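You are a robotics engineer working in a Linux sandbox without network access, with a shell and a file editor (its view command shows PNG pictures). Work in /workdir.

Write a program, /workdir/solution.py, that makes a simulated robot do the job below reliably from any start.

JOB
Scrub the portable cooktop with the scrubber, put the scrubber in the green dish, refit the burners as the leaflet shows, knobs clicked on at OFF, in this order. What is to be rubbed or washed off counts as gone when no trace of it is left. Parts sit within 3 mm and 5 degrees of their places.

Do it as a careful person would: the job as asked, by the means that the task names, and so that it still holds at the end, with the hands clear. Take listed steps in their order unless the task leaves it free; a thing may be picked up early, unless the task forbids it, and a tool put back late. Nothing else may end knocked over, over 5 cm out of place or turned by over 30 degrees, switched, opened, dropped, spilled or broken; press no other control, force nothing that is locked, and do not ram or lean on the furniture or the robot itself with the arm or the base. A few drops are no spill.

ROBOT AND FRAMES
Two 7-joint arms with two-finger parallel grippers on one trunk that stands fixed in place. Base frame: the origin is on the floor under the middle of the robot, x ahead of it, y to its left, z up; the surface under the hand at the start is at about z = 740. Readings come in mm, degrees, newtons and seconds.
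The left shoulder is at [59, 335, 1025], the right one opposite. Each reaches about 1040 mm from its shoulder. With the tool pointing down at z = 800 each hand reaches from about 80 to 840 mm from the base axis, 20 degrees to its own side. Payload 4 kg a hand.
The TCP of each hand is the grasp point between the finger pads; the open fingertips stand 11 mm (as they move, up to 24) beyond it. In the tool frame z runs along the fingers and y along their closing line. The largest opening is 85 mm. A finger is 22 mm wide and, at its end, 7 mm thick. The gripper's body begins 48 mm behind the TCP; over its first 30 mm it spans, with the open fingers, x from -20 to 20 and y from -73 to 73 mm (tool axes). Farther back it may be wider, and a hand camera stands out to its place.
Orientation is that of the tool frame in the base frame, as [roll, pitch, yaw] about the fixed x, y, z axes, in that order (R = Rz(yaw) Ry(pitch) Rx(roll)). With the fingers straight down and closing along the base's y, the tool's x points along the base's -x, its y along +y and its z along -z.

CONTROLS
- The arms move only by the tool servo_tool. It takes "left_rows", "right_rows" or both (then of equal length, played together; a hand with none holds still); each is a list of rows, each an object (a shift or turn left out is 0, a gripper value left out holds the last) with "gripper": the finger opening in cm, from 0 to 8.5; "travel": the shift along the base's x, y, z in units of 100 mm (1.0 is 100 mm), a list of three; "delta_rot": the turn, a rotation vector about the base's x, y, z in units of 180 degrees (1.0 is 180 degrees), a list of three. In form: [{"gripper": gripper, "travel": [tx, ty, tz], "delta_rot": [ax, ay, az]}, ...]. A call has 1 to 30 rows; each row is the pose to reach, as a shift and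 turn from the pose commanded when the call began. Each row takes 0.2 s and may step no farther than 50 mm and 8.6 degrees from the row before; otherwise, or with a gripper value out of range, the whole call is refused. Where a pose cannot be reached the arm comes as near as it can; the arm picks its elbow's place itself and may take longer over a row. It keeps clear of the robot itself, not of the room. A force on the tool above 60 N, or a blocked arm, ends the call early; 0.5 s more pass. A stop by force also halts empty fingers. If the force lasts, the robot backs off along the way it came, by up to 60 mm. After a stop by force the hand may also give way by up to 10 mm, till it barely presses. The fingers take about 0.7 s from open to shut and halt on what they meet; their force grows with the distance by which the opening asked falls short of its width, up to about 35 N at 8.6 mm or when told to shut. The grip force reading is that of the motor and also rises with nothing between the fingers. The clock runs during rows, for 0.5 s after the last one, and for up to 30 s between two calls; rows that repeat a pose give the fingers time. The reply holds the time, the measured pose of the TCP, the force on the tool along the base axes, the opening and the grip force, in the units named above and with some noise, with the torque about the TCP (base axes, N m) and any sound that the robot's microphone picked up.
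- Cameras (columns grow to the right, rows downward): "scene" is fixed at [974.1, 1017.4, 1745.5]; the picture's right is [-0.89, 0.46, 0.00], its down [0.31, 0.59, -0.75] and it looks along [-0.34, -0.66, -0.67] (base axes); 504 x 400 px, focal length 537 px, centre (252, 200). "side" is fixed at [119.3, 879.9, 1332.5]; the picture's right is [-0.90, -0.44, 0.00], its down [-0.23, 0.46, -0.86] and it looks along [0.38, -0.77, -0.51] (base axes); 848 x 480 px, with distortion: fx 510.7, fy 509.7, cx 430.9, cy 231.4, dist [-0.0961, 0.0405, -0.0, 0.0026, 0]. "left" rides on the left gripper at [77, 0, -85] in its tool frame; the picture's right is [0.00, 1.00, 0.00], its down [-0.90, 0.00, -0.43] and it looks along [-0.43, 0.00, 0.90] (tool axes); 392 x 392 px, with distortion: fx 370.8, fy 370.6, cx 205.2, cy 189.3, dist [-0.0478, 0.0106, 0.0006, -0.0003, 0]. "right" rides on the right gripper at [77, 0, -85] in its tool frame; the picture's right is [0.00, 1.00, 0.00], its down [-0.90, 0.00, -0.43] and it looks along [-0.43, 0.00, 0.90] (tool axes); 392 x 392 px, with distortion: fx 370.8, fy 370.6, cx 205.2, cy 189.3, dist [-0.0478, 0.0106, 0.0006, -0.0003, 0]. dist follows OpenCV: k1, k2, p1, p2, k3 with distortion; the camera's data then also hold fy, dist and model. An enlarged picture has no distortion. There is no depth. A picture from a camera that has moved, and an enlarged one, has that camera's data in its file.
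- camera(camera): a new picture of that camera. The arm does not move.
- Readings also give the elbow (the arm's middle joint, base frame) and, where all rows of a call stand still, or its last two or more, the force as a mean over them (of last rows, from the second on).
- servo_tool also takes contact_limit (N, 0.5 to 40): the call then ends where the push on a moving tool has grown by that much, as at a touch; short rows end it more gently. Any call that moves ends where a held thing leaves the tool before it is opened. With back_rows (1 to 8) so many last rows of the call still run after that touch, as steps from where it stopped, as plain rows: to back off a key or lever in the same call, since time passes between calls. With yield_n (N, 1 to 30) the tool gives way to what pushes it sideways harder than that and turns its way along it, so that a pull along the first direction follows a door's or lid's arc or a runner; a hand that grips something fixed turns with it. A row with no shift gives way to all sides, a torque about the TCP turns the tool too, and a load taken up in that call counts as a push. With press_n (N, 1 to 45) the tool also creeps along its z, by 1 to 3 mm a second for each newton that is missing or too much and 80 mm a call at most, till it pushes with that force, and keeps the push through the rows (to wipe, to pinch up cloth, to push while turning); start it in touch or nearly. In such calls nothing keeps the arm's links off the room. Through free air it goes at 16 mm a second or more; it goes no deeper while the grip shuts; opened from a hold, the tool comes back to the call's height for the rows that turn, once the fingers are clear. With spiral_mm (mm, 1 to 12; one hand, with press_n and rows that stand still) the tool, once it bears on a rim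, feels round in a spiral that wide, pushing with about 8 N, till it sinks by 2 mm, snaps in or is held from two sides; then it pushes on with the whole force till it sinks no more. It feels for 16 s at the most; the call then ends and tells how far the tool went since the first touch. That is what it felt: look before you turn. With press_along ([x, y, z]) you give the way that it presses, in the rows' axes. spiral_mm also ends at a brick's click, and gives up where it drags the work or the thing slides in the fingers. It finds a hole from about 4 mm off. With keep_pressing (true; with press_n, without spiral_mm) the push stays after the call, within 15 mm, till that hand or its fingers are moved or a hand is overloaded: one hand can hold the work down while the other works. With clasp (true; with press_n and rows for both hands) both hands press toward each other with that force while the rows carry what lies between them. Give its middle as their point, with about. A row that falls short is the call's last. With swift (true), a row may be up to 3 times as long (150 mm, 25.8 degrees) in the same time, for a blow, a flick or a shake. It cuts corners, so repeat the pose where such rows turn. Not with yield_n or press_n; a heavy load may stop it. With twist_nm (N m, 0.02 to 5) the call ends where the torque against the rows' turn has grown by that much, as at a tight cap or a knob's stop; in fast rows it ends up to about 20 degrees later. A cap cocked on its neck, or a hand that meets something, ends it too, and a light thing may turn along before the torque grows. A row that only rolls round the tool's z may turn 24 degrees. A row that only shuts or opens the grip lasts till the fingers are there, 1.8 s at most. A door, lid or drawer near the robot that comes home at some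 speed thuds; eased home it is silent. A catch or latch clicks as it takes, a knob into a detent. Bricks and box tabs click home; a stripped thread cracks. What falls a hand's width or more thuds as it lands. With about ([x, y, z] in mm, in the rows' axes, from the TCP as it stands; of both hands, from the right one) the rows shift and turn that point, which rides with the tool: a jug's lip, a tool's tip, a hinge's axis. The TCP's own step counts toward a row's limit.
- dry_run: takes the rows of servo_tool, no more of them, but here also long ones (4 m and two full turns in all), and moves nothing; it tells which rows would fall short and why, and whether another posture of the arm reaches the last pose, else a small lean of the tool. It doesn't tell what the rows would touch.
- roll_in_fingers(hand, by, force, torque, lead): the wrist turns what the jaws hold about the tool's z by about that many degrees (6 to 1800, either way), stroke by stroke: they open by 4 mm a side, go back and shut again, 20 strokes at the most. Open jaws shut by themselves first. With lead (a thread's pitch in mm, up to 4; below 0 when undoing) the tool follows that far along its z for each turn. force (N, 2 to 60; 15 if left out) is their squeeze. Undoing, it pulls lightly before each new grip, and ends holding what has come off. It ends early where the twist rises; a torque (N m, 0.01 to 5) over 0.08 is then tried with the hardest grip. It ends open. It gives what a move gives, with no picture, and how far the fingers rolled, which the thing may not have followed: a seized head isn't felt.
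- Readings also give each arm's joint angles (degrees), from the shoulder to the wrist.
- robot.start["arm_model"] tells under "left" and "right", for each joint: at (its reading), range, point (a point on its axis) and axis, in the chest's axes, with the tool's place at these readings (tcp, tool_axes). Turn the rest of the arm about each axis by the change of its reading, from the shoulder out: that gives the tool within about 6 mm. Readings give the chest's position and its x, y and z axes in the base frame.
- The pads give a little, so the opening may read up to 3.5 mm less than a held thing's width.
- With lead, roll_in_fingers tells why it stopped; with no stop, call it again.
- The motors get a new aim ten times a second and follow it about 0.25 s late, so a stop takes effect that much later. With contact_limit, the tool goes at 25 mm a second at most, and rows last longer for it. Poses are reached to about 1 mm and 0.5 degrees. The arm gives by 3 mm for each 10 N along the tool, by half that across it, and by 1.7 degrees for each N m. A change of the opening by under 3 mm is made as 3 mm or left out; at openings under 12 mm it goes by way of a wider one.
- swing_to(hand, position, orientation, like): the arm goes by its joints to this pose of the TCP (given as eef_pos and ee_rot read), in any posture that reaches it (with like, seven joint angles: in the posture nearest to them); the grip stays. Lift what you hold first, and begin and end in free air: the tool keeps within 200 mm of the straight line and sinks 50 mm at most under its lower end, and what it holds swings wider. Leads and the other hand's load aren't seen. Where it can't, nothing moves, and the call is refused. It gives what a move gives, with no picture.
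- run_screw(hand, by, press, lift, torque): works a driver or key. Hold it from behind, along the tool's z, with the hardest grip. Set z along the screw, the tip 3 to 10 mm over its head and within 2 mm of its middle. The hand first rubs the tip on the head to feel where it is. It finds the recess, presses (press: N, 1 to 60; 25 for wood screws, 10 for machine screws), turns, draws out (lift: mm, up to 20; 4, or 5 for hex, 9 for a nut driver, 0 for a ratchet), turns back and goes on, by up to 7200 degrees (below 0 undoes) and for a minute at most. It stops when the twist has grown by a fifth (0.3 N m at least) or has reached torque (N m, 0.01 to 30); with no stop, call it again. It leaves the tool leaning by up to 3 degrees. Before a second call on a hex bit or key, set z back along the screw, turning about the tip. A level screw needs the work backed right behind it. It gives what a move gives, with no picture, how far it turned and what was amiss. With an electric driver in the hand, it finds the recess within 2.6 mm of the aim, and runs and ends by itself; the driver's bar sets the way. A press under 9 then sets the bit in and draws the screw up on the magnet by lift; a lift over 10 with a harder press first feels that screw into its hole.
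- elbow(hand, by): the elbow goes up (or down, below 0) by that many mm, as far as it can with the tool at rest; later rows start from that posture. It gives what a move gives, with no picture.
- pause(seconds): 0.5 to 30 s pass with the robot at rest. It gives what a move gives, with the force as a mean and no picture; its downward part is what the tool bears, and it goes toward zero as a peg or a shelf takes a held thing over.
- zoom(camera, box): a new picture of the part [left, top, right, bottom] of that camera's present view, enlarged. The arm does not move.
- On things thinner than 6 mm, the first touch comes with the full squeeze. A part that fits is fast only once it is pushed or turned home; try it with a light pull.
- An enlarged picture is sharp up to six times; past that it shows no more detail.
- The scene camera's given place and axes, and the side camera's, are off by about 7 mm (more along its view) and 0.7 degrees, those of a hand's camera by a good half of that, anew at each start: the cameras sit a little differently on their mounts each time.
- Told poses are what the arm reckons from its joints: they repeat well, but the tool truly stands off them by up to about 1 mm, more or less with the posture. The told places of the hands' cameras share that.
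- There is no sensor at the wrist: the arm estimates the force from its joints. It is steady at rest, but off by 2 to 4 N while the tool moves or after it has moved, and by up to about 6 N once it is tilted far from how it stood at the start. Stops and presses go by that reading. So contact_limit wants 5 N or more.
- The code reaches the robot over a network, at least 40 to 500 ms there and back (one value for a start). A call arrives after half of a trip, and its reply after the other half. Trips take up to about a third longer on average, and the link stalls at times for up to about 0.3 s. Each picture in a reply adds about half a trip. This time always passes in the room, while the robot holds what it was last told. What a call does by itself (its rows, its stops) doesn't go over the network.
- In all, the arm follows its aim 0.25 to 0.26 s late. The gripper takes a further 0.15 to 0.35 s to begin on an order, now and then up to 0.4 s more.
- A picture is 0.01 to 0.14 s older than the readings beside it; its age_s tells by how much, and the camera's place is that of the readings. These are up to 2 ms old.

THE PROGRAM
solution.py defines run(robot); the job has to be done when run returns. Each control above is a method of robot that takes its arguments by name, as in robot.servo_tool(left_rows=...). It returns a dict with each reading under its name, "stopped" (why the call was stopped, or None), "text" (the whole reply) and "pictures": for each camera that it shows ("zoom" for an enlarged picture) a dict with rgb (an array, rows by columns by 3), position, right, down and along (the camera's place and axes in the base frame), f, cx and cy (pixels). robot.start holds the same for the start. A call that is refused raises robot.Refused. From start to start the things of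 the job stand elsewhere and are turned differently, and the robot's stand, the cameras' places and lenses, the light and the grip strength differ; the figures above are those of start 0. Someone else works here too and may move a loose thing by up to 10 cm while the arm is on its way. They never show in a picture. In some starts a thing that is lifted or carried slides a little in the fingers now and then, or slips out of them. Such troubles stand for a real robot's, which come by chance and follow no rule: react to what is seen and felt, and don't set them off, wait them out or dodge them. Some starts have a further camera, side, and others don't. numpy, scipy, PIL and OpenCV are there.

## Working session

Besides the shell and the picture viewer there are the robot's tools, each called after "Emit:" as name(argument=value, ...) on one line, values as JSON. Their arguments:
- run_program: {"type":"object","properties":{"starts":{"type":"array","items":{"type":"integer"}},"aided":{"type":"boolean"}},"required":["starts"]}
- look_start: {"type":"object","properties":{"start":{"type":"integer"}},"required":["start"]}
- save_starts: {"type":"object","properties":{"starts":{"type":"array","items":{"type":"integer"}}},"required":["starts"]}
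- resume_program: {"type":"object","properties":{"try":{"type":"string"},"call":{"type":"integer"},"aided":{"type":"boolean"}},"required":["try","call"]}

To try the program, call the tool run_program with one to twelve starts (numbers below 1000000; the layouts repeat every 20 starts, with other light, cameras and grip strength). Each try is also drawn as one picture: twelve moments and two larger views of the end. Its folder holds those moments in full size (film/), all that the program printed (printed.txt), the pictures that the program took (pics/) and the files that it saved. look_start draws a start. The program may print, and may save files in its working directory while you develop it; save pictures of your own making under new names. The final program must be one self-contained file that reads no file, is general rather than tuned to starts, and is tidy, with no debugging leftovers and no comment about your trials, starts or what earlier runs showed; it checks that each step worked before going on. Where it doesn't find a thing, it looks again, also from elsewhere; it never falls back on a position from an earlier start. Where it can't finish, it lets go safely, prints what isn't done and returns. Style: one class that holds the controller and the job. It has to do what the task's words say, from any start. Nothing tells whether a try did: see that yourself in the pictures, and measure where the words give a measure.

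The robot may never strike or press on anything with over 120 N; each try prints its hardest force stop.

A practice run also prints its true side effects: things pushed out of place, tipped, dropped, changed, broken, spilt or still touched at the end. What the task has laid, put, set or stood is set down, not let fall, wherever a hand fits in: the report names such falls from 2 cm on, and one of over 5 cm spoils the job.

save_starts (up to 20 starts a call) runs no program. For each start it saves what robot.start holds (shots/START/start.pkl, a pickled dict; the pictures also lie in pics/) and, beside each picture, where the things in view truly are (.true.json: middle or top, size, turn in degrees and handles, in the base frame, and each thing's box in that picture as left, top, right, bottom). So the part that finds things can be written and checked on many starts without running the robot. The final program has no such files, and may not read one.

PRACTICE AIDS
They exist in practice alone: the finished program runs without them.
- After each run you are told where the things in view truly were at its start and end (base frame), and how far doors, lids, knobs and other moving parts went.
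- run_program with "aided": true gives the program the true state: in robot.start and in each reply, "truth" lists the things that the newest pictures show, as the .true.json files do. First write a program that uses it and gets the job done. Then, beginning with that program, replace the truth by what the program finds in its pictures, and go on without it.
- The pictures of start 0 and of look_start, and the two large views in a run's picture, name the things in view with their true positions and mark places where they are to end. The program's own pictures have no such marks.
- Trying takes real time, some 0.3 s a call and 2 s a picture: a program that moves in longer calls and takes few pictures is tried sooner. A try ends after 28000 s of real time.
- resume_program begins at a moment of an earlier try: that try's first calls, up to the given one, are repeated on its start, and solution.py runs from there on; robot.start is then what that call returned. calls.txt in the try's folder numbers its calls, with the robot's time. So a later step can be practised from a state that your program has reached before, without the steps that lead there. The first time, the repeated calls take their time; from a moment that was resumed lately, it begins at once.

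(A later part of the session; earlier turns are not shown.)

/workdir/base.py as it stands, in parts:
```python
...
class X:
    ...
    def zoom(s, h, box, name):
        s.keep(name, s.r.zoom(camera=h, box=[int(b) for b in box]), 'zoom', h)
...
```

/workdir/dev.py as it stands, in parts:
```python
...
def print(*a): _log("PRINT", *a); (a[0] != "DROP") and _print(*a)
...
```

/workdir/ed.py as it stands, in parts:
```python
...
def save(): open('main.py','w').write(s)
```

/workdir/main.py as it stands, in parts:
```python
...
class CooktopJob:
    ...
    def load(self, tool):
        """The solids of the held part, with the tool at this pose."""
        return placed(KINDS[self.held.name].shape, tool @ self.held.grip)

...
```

View /workdir/runs/021_start140/film.png

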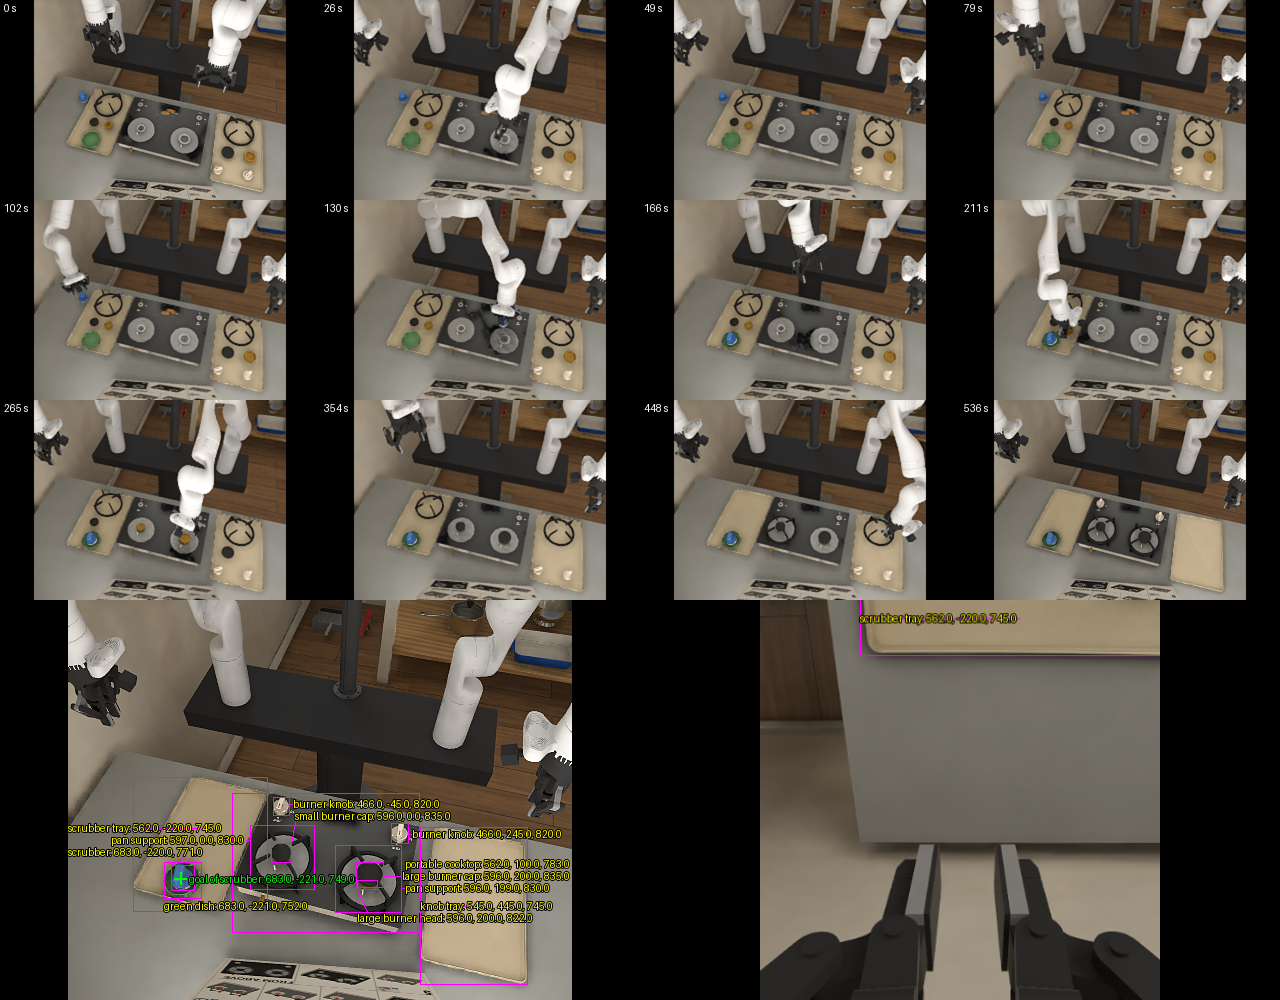

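```bash
cd /workdir && ls runs/021_start140/pics | head -40 | tr '\n' ' '; cat runs/021_start140/pics/$(ls runs/021_start140/pics | grep zoom.json | head -1); python3 -c "
from PIL import Image; import glob
print(Image.open(glob.glob('runs/021_start140/film/11*')[0]).size)"; sed -n 1,110p runs/021_start140/calls.txt | awk '{printf "%s:%s:%s ",$1,$2,$4}'
```

```text
000_left.json 000_left.png 000_right.json 000_right.png 000_scene.json 000_scene.png 000_side.json 000_side.png 006_zoom.json 006_zoom.png 010_zoom.json 010_zoom.png 014_zoom.json 014_zoom.png 017_zoom.json 017_zoom.png 023_zoom.json 023_zoom.png 026_zoom.json 026_zoom.png 031_zoom.json 031_zoom.png 039_zoom.json 039_zoom.png 043_zoom.json 043_zoom.png 048_zoom.json 048_zoom.png 052_zoom.json 052_zoom.png 056_zoom.json 056_zoom.png 060_zoom.json 060_zoom.png 064_zoom.json 064_zoom.png 067_zoom.json 067_zoom.png 073_zoom.json 073_zoom.png {"position": [479.3, 61.3, 1281.4], "right": [-1.0, -0.0012, -0.0005], "down": [-0.0012, 0.99, 0.1412], "along": [0.0003, 0.1412, -0.99], "f": 361.3, "cx": 205.0, "cy": 189.3, "age_s": 0.046}(640, 400)
1:3.5:swing_to 2:7.3:swing_to 3:10.4:servo_tool 4:11.7:pause 5:11.9:zoom 6:15.5:servo_tool 7:16.8:pause 8:17.1:zoom 9:20.9:servo_tool 10:22.2:pause 11:22.5:zoom 12:24.4:servo_tool 13:25.7:pause 14:26.0:zoom 15:30.9:servo_tool 16:32.3:servo_tool 17:33.6:pause 18:33.9:zoom 19:35.9:servo_tool 20:37.2:pause 21:37.5:zoom 22:41.4:servo_tool 23:42.7:pause 24:43.0:zoom 25:49.3:servo_tool 26:50.3:servo_tool 27:51.7:swing_to 28:55.9:servo_tool 29:57.2:pause 30:57.5:zoom 31:60.1:servo_tool 32:61.4:pause 33:61.7:zoom 34:67.4:servo_tool 35:68.8:servo_tool 36:70.1:pause 37:70.4:zoom 38:72.3:servo_tool 39:73.6:pause 40:73.8:zoom 41:77.9:servo_tool 42:79.2:pause 43:79.5:zoom 44:85.3:servo_tool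 45:86.6:pause 46:87.0:zoom 47:89.8:servo_tool 48:91.1:pause 49:91.4:zoom 50:94.8:servo_tool 51:96.0:pause 52:96.4:zoom 53:100.0:servo_tool 54:101.5:servo_tool 55:102.8:pause 56:103.1:zoom 57:106.1:servo_tool 58:107.6:servo_tool 59:109.7:servo_tool 60:113.6:servo_tool 61:114.9:pause 62:115.2:zoom 63:116.5:servo_tool 64:118.9:servo_tool 65:120.3:servo_tool 66:125.1:servo_tool 67:130.0:servo_tool 68:134.8:servo_tool 69:139.6:servo_tool 70:144.3:servo_tool 71:146.7:servo_tool 72:148.2:servo_tool 73:151.9:servo_tool 74:153.2:pause 75:153.4:zoom 76:155.0:servo_tool 77:157.5:servo_tool 78:158.8:servo_tool 79:160.6:servo_tool 80:161.8:pause 81:162.1:zoom 82:166.2:servo_tool 83:167.4:pause 84:167.8:zoom 85:170.1:servo_tool 86:171.4:pause 87:171.7:zoom 88:173.6:servo_tool 89:174.9:pause 90:175.2:zoom 91:178.3:servo_tool 92:179.5:pause 93:179.8:zoom 94:184.4:servo_tool 95:185.8:servo_tool 96:187.1:pause 97:187.3:zoom 98:189.0:servo_tool 99:190.9:servo_tool 100:192.8:servo_tool 101:194.0:pause 102:194.3:zoom 103:198.9:servo_tool 104:200.2:pause 105:200.5:zoom 106:204.4:servo_tool 107:206.5:servo_tool 108:207.8:pause 109:208.0:zoom 110:210.7:servo_tool 
```

```bash
cd /workdir && cat > c12.py <<'E'
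# glass before / after from a clean run's own pictures, plus the last film frame
import sys,glob,json,numpy as np
from PIL import Image,ImageDraw
runs=sorted(glob.glob(sys.argv[1]))
S=300
out=Image.new('RGB',(S*6,S*((len(runs)+1)//2)))
for k,r in enumerate(runs):
    calls=[l.split() for l in open(r+'/calls.txt')]
    best=(0,0);n=0
    for i,c in enumerate(calls[:130]):
        n=n+1 if c[3]=='servo_tool' else 0
        best=max(best,(n,i))
    zooms=[i for i,c in enumerate(calls) if c[3]=='zoom']
    files=sorted(glob.glob(r+'/pics/*zoom.png'))
    meta=[json.load(open(f[:-3]+'json')) for f in files]
    ok=[j for j,m in enumerate(meta) if m['f']<400 and 1090<m['position'][2]<1185 and j<len(zooms)]
    before=[j for j in ok if zooms[j]<best[1] and j>=12]; after=[j for j in ok if zooms[j]>best[1]]
    ims=[Image.open(files[before[0]]) if before else None, Image.open(files[after[0]]) if after else None]
    end=Image.open(sorted(glob.glob(r+'/film/*'))[-1]).crop((60,110,480,400))
    for c,im in enumerate(ims+[end]):
        if im: out.paste(im.convert('RGB').resize((S,S),Image.LANCZOS),(S*(3*(k%2)+c),S*(k//2)))
    ImageDraw.Draw(out).text((S*3*(k%2)+4,S*(k//2)+4),r.split('/')[-1],fill=(255,255,0))
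out.save('v/a.png')
E
python3 c12.py 'runs/021_*'
```

```text
(no output)
```

View /workdir/v/a.png

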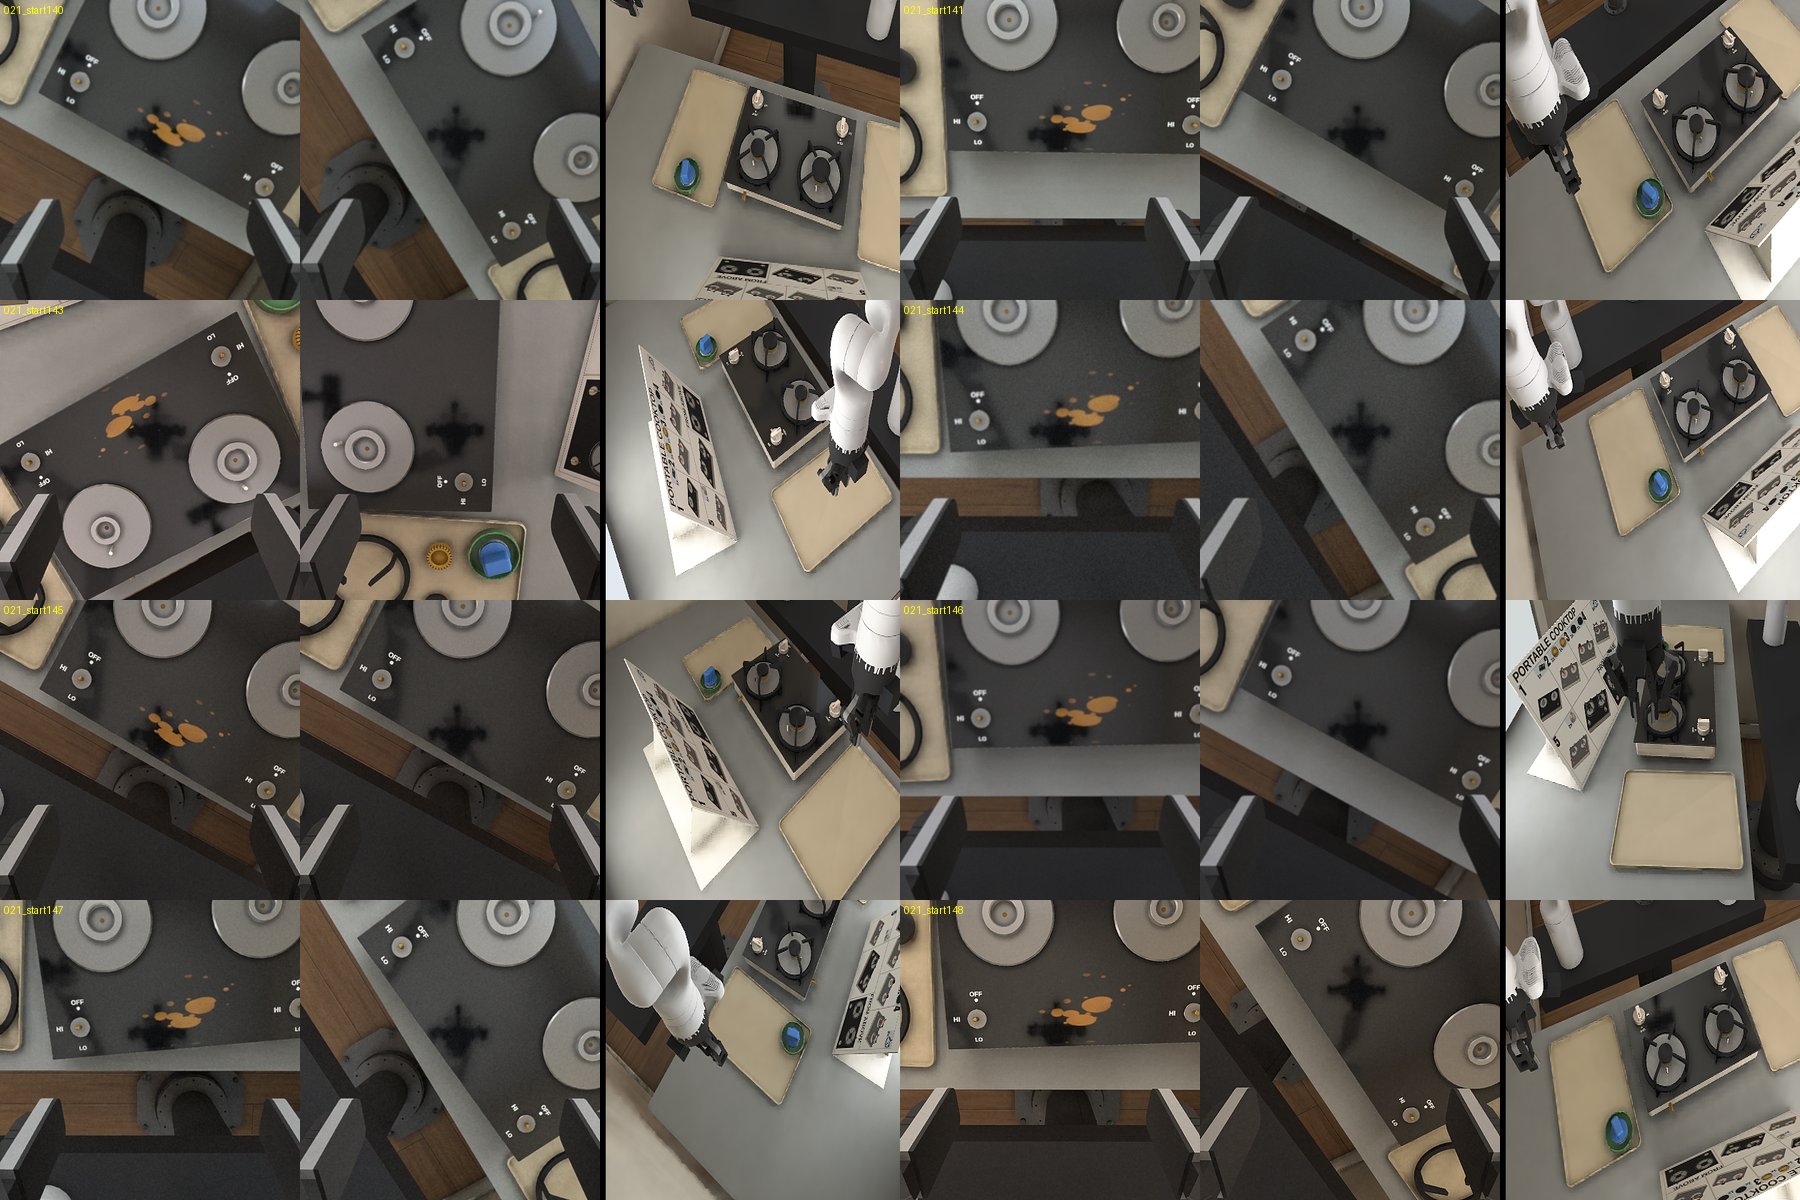

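Emit:
run_program(starts=[149,150,151,152,153,154,155,156])

```text
start 149: the program ran to its end; ended at 387 s after 253 calls; force stops 0; side effects: none; picture: runs/022_start149/film.png
truly, at the start (base frame, mm): scrubber middle [612.0, -252.0, 766.0], turned 8.0 degrees; portable cooktop middle [418.0, 114.0, 783.0], turned -92.0 degrees; green dish top [592.0, -162.0, 749.0], turned -91.0 degrees; large burner head middle [471.0, 488.0, 755.0], turned -89.0 degrees; large burner cap middle [472.0, 393.0, 752.0], turned -89.0 degrees; pan support middle [353.0, 436.0, 771.0], turned -89.0 degrees; small burner head middle [504.0, -166.0, 755.0], turned -91.0 degrees; small burner cap middle [502.0, -261.0, 752.0], turned -91.0 degrees; pan support middle [384.0, -214.0, 771.0], turned -91.0 degrees; burner knob middle [712.0, 530.0, 754.0], turned 158.0 degrees; burner knob middle [555.0, 474.0, 758.0], turned -144.0 degrees; scrubber tray middle [471.0, -215.0, 745.0], turned -91.0 degrees; green dish middle [592.0, -162.0, 752.0], turned -91.0 degrees; knob tray middle [440.0, 437.0, 745.0], turned -89.0 degrees
truly, at the end (base frame, mm): scrubber middle [591.0, -162.0, 771.0], turned 105.0 degrees; portable cooktop middle [418.0, 114.0, 783.0], turned -92.0 degrees; green dish top [592.0, -162.0, 749.0], turned -91.0 degrees; large burner head middle [455.0, 213.0, 822.0], turned -121.0 degrees; large burner cap middle [455.0, 213.0, 835.0], turned -121.0 degrees; pan support middle [453.0, 212.0, 830.0], turned -92.0 degrees; small burner cap middle [449.0, 12.0, 835.0], turned -91.0 degrees; pan support middle [449.0, 14.0, 830.0], turned -92.0 degrees; burner knob middle [317.0, -28.0, 820.0], turned -92.0 degrees; burner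 knob middle [326.0, 261.0, 820.0], turned -91.0 degrees; knob tray middle [440.0, 437.0, 745.0], turned -89.0 degrees; scrubber tray middle [471.0, -215.0, 745.0], turned -91.0 degrees; green dish middle [592.0, -162.0, 752.0], turned -91.0 degrees
The job is done.

start 150: the program ran to its end; ended at 444 s after 253 calls; force stops 0; side effects: none; picture: runs/022_start150/film.png
truly, at the start (base frame, mm): scrubber middle [639.0, -355.0, 766.0], turned -105.0 degrees; portable cooktop middle [522.0, 57.0, 783.0], turned -90.0 degrees; green dish top [625.0, -227.0, 749.0], turned -93.0 degrees; large burner head middle [544.0, 440.0, 755.0], turned -90.0 degrees; large burner cap middle [544.0, 345.0, 752.0], turned -90.0 degrees; pan support middle [425.0, 390.0, 771.0], turned -90.0 degrees; small burner head middle [535.0, -245.0, 755.0], turned -55.0 degrees; small burner cap middle [533.0, -323.0, 752.0], turned -93.0 degrees; pan support middle [416.0, -272.0, 771.0], turned -93.0 degrees; burner knob middle [549.0, 579.0, 754.0], turned 170.0 degrees; burner knob middle [611.0, 365.0, 758.0], turned -144.0 degrees; scrubber tray middle [503.0, -276.0, 745.0], turned -93.0 degrees; green dish middle [625.0, -227.0, 752.0], turned -93.0 degrees; knob tray middle [512.0, 390.0, 745.0], turned -90.0 degrees
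truly, at the end (base frame, mm): scrubber middle [626.0, -227.0, 771.0], turned -75.0 degrees; portable cooktop middle [522.0, 57.0, 783.0], turned -90.0 degrees; large burner head middle [556.0, 156.0, 822.0], turned -120.0 degrees; large burner cap middle [555.0, 157.0, 835.0], turned -104.0 degrees; pan support middle [555.0, 156.0, 830.0], turned -90.0 degrees; small burner head middle [557.0, -42.0, 822.0], turned -55.0 degrees; small burner cap middle [557.0, -43.0, 835.0], turned -77.0 degrees; pan support middle [558.0, -42.0, 830.0], turned -90.0 degrees; burner knob middle [427.0, -89.0, 820.0], turned -90.0 degrees; burner knob middle [425.0, 201.0, 820.0], turned -89.0 degrees; knob tray middle [512.0, 390.0, 745.0], turned -90.0 degrees; scrubber tray middle [503.0, -276.0, 745.0], turned -93.0 degrees; green dish middle [625.0, -227.0, 752.0], turned -93.0 degrees
The job is done.

start 151: the program ran to its end; ended at 525 s after 260 calls; force stops 0; side effects: none; picture: runs/022_start151/film.png
truly, at the start (base frame, mm): scrubber middle [675.0, -289.0, 762.0], turned -2.0 degrees; portable cooktop middle [480.0, 170.0, 783.0], turned -92.0 degrees; green dish top [580.0, -114.0, 749.0], turned -90.0 degrees; large burner head middle [494.0, 540.0, 755.0], turned -90.0 degrees; large burner cap middle [494.0, 445.0, 752.0], turned -90.0 degrees; pan support middle [375.0, 490.0, 771.0], turned -90.0 degrees; small burner head middle [492.0, -119.0, 755.0], turned -90.0 degrees; small burner cap middle [496.0, -200.0, 752.0], turned 9.0 degrees; pan support middle [374.0, -170.0, 771.0], turned -90.0 degrees; burner knob middle [581.0, 477.0, 758.0], turned 33.0 degrees; burner knob middle [716.0, 389.0, 754.0], turned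 -118.0 degrees; scrubber tray middle [461.0, -169.0, 745.0], turned -90.0 degrees; green dish middle [580.0, -114.0, 752.0], turned -90.0 degrees
truly, at the end (base frame, mm): scrubber middle [581.0, -113.0, 771.0], turned -60.0 degrees; portable cooktop middle [480.0, 170.0, 783.0], turned -92.0 degrees; green dish top [580.0, -114.0, 749.0], turned -90.0 degrees; large burner head middle [518.0, 268.0, 822.0], turned -122.0 degrees; large burner cap middle [518.0, 268.0, 835.0], turned -122.0 degrees; pan support middle [518.0, 267.0, 830.0], turned -92.0 degrees; small burner head middle [511.0, 68.0, 822.0], turned -77.0 degrees; small burner cap middle [510.0, 68.0, 835.0], turned 6.0 degrees; pan support middle [510.0, 68.0, 830.0], turned -92.0 degrees; burner knob middle [390.0, 318.0, 820.0], turned -92.0 degrees; burner knob middle [379.0, 28.0, 820.0], turned -92.0 degrees; knob tray middle [462.0, 490.0, 745.0], turned -90.0 degrees; scrubber tray middle [461.0, -169.0, 745.0], turned -90.0 degrees; green dish middle [580.0, -114.0, 752.0], turned -90.0 degrees
fit the support on the large burner: the support did not drop into its seat
The job is done.

start 152: the program ran to its end; ended at 390 s after 252 calls; force stops 0; side effects: none; picture: runs/022_start152/film.png
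truly, at the start (base frame, mm): scrubber middle [569.0, -397.0, 762.0], turned 35.0 degrees; portable cooktop middle [493.0, 105.0, 783.0], turned -91.0 degrees; green dish top [635.0, -161.0, 749.0], turned -90.0 degrees; large burner head middle [553.0, 499.0, 755.0], turned -96.0 degrees; large burner cap middle [542.0, 405.0, 752.0], turned -96.0 degrees; pan support middle [429.0, 462.0, 771.0], turned -96.0 degrees; small burner head middle [547.0, -167.0, 755.0], turned -90.0 degrees; small burner cap middle [547.0, -262.0, 752.0], turned -90.0 degrees; pan support middle [428.0, -218.0, 771.0], turned -90.0 degrees; burner knob middle [628.0, 525.0, 758.0], turned -154.0 degrees; burner knob middle [625.0, 395.0, 758.0], turned -61.0 degrees; scrubber tray middle [515.0, -217.0, 745.0], turned -90.0 degrees; green dish middle [635.0, -161.0, 752.0], turned -90.0 degrees; knob tray middle [515.0, 453.0, 745.0], turned -96.0 degrees
truly, at the end (base frame, mm): scrubber middle [635.0, -161.0, 771.0], turned 105.0 degrees; portable cooktop middle [493.0, 105.0, 783.0], turned -91.0 degrees; green dish top [635.0, -161.0, 749.0], turned -90.0 degrees; large burner head middle [529.0, 205.0, 822.0], turned -127.0 degrees; large burner cap middle [529.0, 205.0, 835.0], turned -127.0 degrees; pan support middle [528.0, 205.0, 830.0], turned -90.0 degrees; small burner head middle [526.0, 5.0, 822.0], turned -90.0 degrees; small burner cap middle [526.0, 5.0, 835.0], turned -90.0 degrees; pan support middle [525.0, 5.0, 830.0], turned -91.0 degrees; burner knob middle [396.0, -39.0, 820.0], turned -91.0 degrees; burner knob middle [399.0, 251.0, 820.0], turned -91.0 degrees; knob tray middle [515.0, 453.0, 745.0], turned -96.0 degrees; scrubber tray middle [515.0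, -217.0, 745.0], turned -90.0 degrees; green dish middle [635.0, -161.0, 752.0], turned -90.0 degrees
The job is done.

start 153: the program ran to its end; ended at 389 s after 255 calls; force stops 0; side effects: none; picture: runs/022_start153/film.png
truly, at the start (base frame, mm): scrubber middle [506.0, -405.0, 766.0], turned -2.0 degrees; portable cooktop middle [417.0, 9.0, 783.0], turned -92.0 degrees; green dish top [527.0, -279.0, 749.0], turned -93.0 degrees; large burner head middle [434.0, 385.0, 755.0], turned -88.0 degrees; large burner cap middle [451.0, 288.0, 752.0], turned 2.0 degrees; pan support middle [317.0, 331.0, 771.0], turned -88.0 degrees; small burner head middle [450.0, -292.0, 755.0], turned 2.0 degrees; small burner cap middle [424.0, -353.0, 752.0], turned -8.0 degrees; pan support middle [318.0, -324.0, 771.0], turned -93.0 degrees; burner knob middle [511.0, 505.0, 754.0], turned -36.0 degrees; burner knob middle [515.0, 392.0, 758.0], turned 78.0 degrees; green dish middle [527.0, -279.0, 752.0], turned -93.0 degrees; scrubber tray middle [405.0, -328.0, 745.0], turned -93.0 degrees; knob tray middle [404.0, 334.0, 745.0], turned -88.0 degrees; portable cooktop leaflet middle [753.0, 52.0, 873.0], turned -98.0 degrees
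truly, at the end (base frame, mm): scrubber middle [528.0, -279.0, 771.0], turned 90.0 degrees; portable cooktop middle [417.0, 9.0, 783.0], turned -92.0 degrees; green dish top [527.0, -279.0, 749.0], turned -93.0 degrees; large burner head middle [454.0, 108.0, 822.0], turned -135.0 degrees; large burner cap middle [455.0, 108.0, 835.0], turned -30.0 degrees; pan support middle [454.0, 107.0, 830.0], turned -2.0 degrees; small burner head middle [448.0, -93.0, 822.0], turned -15.0 degrees; small burner cap middle [448.0, -93.0, 835.0], turned 5.0 degrees; pan support middle [447.0, -93.0, 830.0], turned -92.0 degrees; burner knob middle [316.0, -133.0, 820.0], turned -92.0 degrees; burner knob middle [326.0, 157.0, 820.0], turned -92.0 degrees; green dish middle [527.0, -279.0, 752.0], turned -93.0 degrees; scrubber tray middle [405.0, -328.0, 745.0], turned -93.0 degrees; knob tray middle [404.0, 334.0, 745.0], turned -88.0 degrees
The job is done.

start 154: the program ran to its end; ended at 523 s after 284 calls; force stops 0; side effects: none; picture: runs/022_start154/film.png
truly, at the start (base frame, mm): scrubber middle [415.0, -466.0, 762.0], turned 33.0 degrees; portable cooktop middle [377.0, 66.0, 783.0], turned -91.0 degrees; green dish top [546.0, -211.0, 749.0], turned -93.0 degrees; large burner head middle [436.0, 434.0, 755.0], turned -90.0 degrees; large burner cap middle [436.0, 339.0, 752.0], turned -90.0 degrees; pan support middle [317.0, 384.0, 771.0], turned -90.0 degrees; small burner head middle [458.0, -212.0, 755.0], turned -93.0 degrees; small burner cap middle [453.0, -307.0, 752.0], turned -93.0 degrees; pan support middle [344.0, -265.0, 771.0], turned -90.0 degrees; burner knob middle [636.0, 482.0, 754.0], turned 99.0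 degrees; burner knob middle [519.0, 338.0, 758.0], turned -55.0 degrees; green dish middle [546.0, -211.0, 752.0], turned -93.0 degrees; scrubber tray middle [423.0, -260.0, 745.0], turned -93.0 degrees; portable cooktop leaflet middle [726.0, 118.0, 873.0], turned -81.0 degrees; knob tray middle [404.0, 384.0, 745.0], turned -90.0 degrees
truly, at the end (base frame, mm): scrubber middle [546.0, -211.0, 771.0], turned 105.0 degrees; portable cooktop middle [377.0, 66.0, 783.0], turned -91.0 degrees; green dish top [546.0, -211.0, 749.0], turned -93.0 degrees; large burner head middle [413.0, 165.0, 822.0], turned -136.0 degrees; large burner cap middle [413.0, 165.0, 835.0], turned -151.0 degrees; pan support middle [410.0, -35.0, 830.0], turned 89.0 degrees; small burner head middle [410.0, -35.0, 822.0], turned -93.0 degrees; small burner cap middle [409.0, -35.0, 835.0], turned -79.0 degrees; pan support middle [412.0, 164.0, 830.0], turned -91.0 degrees; burner knob middle [278.0, -77.0, 820.0], turned -91.0 degrees; burner knob middle [283.0, 213.0, 820.0], turned -91.0 degrees; knob tray middle [404.0, 384.0, 745.0], turned -90.0 degrees; scrubber tray middle [423.0, -260.0, 745.0], turned -93.0 degrees; green dish middle [546.0, -211.0, 752.0], turned -93.0 degrees
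The job is done.

start 155: the program ran to its end; ended at 415 s after 255 calls; force stops 0; side effects: none; picture: runs/022_start155/film.png
truly, at the start (base frame, mm): scrubber middle [641.0, -495.0, 762.0], turned -94.0 degrees; portable cooktop middle [387.0, -44.0, 783.0], turned -91.0 degrees; green dish top [532.0, -315.0, 749.0], turned -90.0 degrees; large burner head middle [444.0, 340.0, 755.0], turned -85.0 degrees; large burner cap middle [452.0, 245.0, 752.0], turned -85.0 degrees; pan support middle [330.0, 280.0, 771.0], turned -85.0 degrees; small burner head middle [444.0, -320.0, 755.0], turned -90.0 degrees; small burner cap middle [445.0, -379.0, 752.0], turned 0.0 degrees; pan support middle [325.0, -370.0, 771.0], turned -90.0 degrees; burner knob middle [522.0, 377.0, 758.0], turned 36.0 degrees; burner knob middle [535.0, 209.0, 758.0], turned 55.0 degrees; scrubber tray middle [412.0, -370.0, 745.0], turned -90.0 degrees; green dish middle [532.0, -315.0, 752.0], turned -90.0 degrees; knob tray middle [417.0, 287.0, 745.0], turned -85.0 degrees; portable cooktop leaflet middle [748.0, -76.0, 873.0], turned -79.0 degrees
truly, at the end (base frame, mm): scrubber middle [532.0, -315.0, 771.0], turned -90.0 degrees; portable cooktop middle [387.0, -44.0, 783.0], turned -91.0 degrees; green dish top [532.0, -315.0, 749.0], turned -90.0 degrees; large burner head middle [424.0, 55.0, 822.0], turned -116.0 degrees; large burner cap middle [424.0, 55.0, 835.0], turned -102.0 degrees; pan support middle [424.0, 55.0, 830.0], turned -1.0 degrees; small burner head middle [419.0, -145.0, 822.0], turned -136.0 degrees; small burner cap middle [419.0, -145.0, 835.0], turned 14.0 degrees; pan support middle [419.0, -145.0, 830.0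], turned -1.0 degrees; burner knob middle [288.0, -187.0, 820.0], turned -91.0 degrees; burner knob middle [294.0, 103.0, 820.0], turned -91.0 degrees; green dish middle [532.0, -315.0, 752.0], turned -90.0 degrees; scrubber tray middle [412.0, -370.0, 745.0], turned -90.0 degrees; knob tray middle [417.0, 287.0, 745.0], turned -85.0 degrees
The job is done.

start 156: the program ran to its end; ended at 467 s after 288 calls; force stops 0; side effects: none; picture: runs/022_start156/film.png
truly, at the start (base frame, mm): scrubber middle [526.0, -303.0, 766.0], turned -148.0 degrees; portable cooktop middle [440.0, 96.0, 783.0], turned -90.0 degrees; green dish top [548.0, -181.0, 749.0], turned -92.0 degrees; large burner head middle [440.0, 481.0, 755.0], turned -89.0 degrees; large burner cap middle [441.0, 386.0, 752.0], turned -89.0 degrees; pan support middle [322.0, 429.0, 771.0], turned -89.0 degrees; small burner head middle [460.0, -183.0, 755.0], turned -92.0 degrees; small burner cap middle [457.0, -278.0, 752.0], turned -92.0 degrees; pan support middle [340.0, -230.0, 771.0], turned -92.0 degrees; burner knob middle [720.0, 458.0, 754.0], turned 133.0 degrees; burner knob middle [546.0, 364.0, 758.0], turned 53.0 degrees; scrubber tray middle [427.0, -232.0, 745.0], turned -92.0 degrees; green dish middle [548.0, -181.0, 752.0], turned -92.0 degrees; knob tray middle [409.0, 430.0, 745.0], turned -89.0 degrees
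truly, at the end (base frame, mm): scrubber middle [548.0, -181.0, 771.0], turned -75.0 degrees; portable cooktop middle [440.0, 96.0, 783.0], turned -90.0 degrees; green dish top [548.0, -181.0, 749.0], turned -92.0 degrees; large burner head middle [474.0, 196.0, 822.0], turned -119.0 degrees; large burner cap middle [474.0, 196.0, 835.0], turned -119.0 degrees; pan support middle [474.0, -5.0, 830.0], turned -90.0 degrees; small burner head middle [474.0, -4.0, 822.0], turned -92.0 degrees; small burner cap middle [473.0, -4.0, 835.0], turned -91.0 degrees; pan support middle [474.0, 196.0, 830.0], turned 90.0 degrees; burner knob middle [344.0, -49.0, 820.0], turned -90.0 degrees; burner knob middle [344.0, 241.0, 820.0], turned -90.0 degrees; knob tray middle [409.0, 430.0, 745.0], turned -89.0 degrees; scrubber tray middle [427.0, -232.0, 745.0], turned -92.0 degrees; green dish middle [548.0, -181.0, 752.0], turned -92.0 degrees
The job is done.
```

```bash
cd /workdir && python3 c12.py 'runs/022_*'
```

```text
(no output)
```

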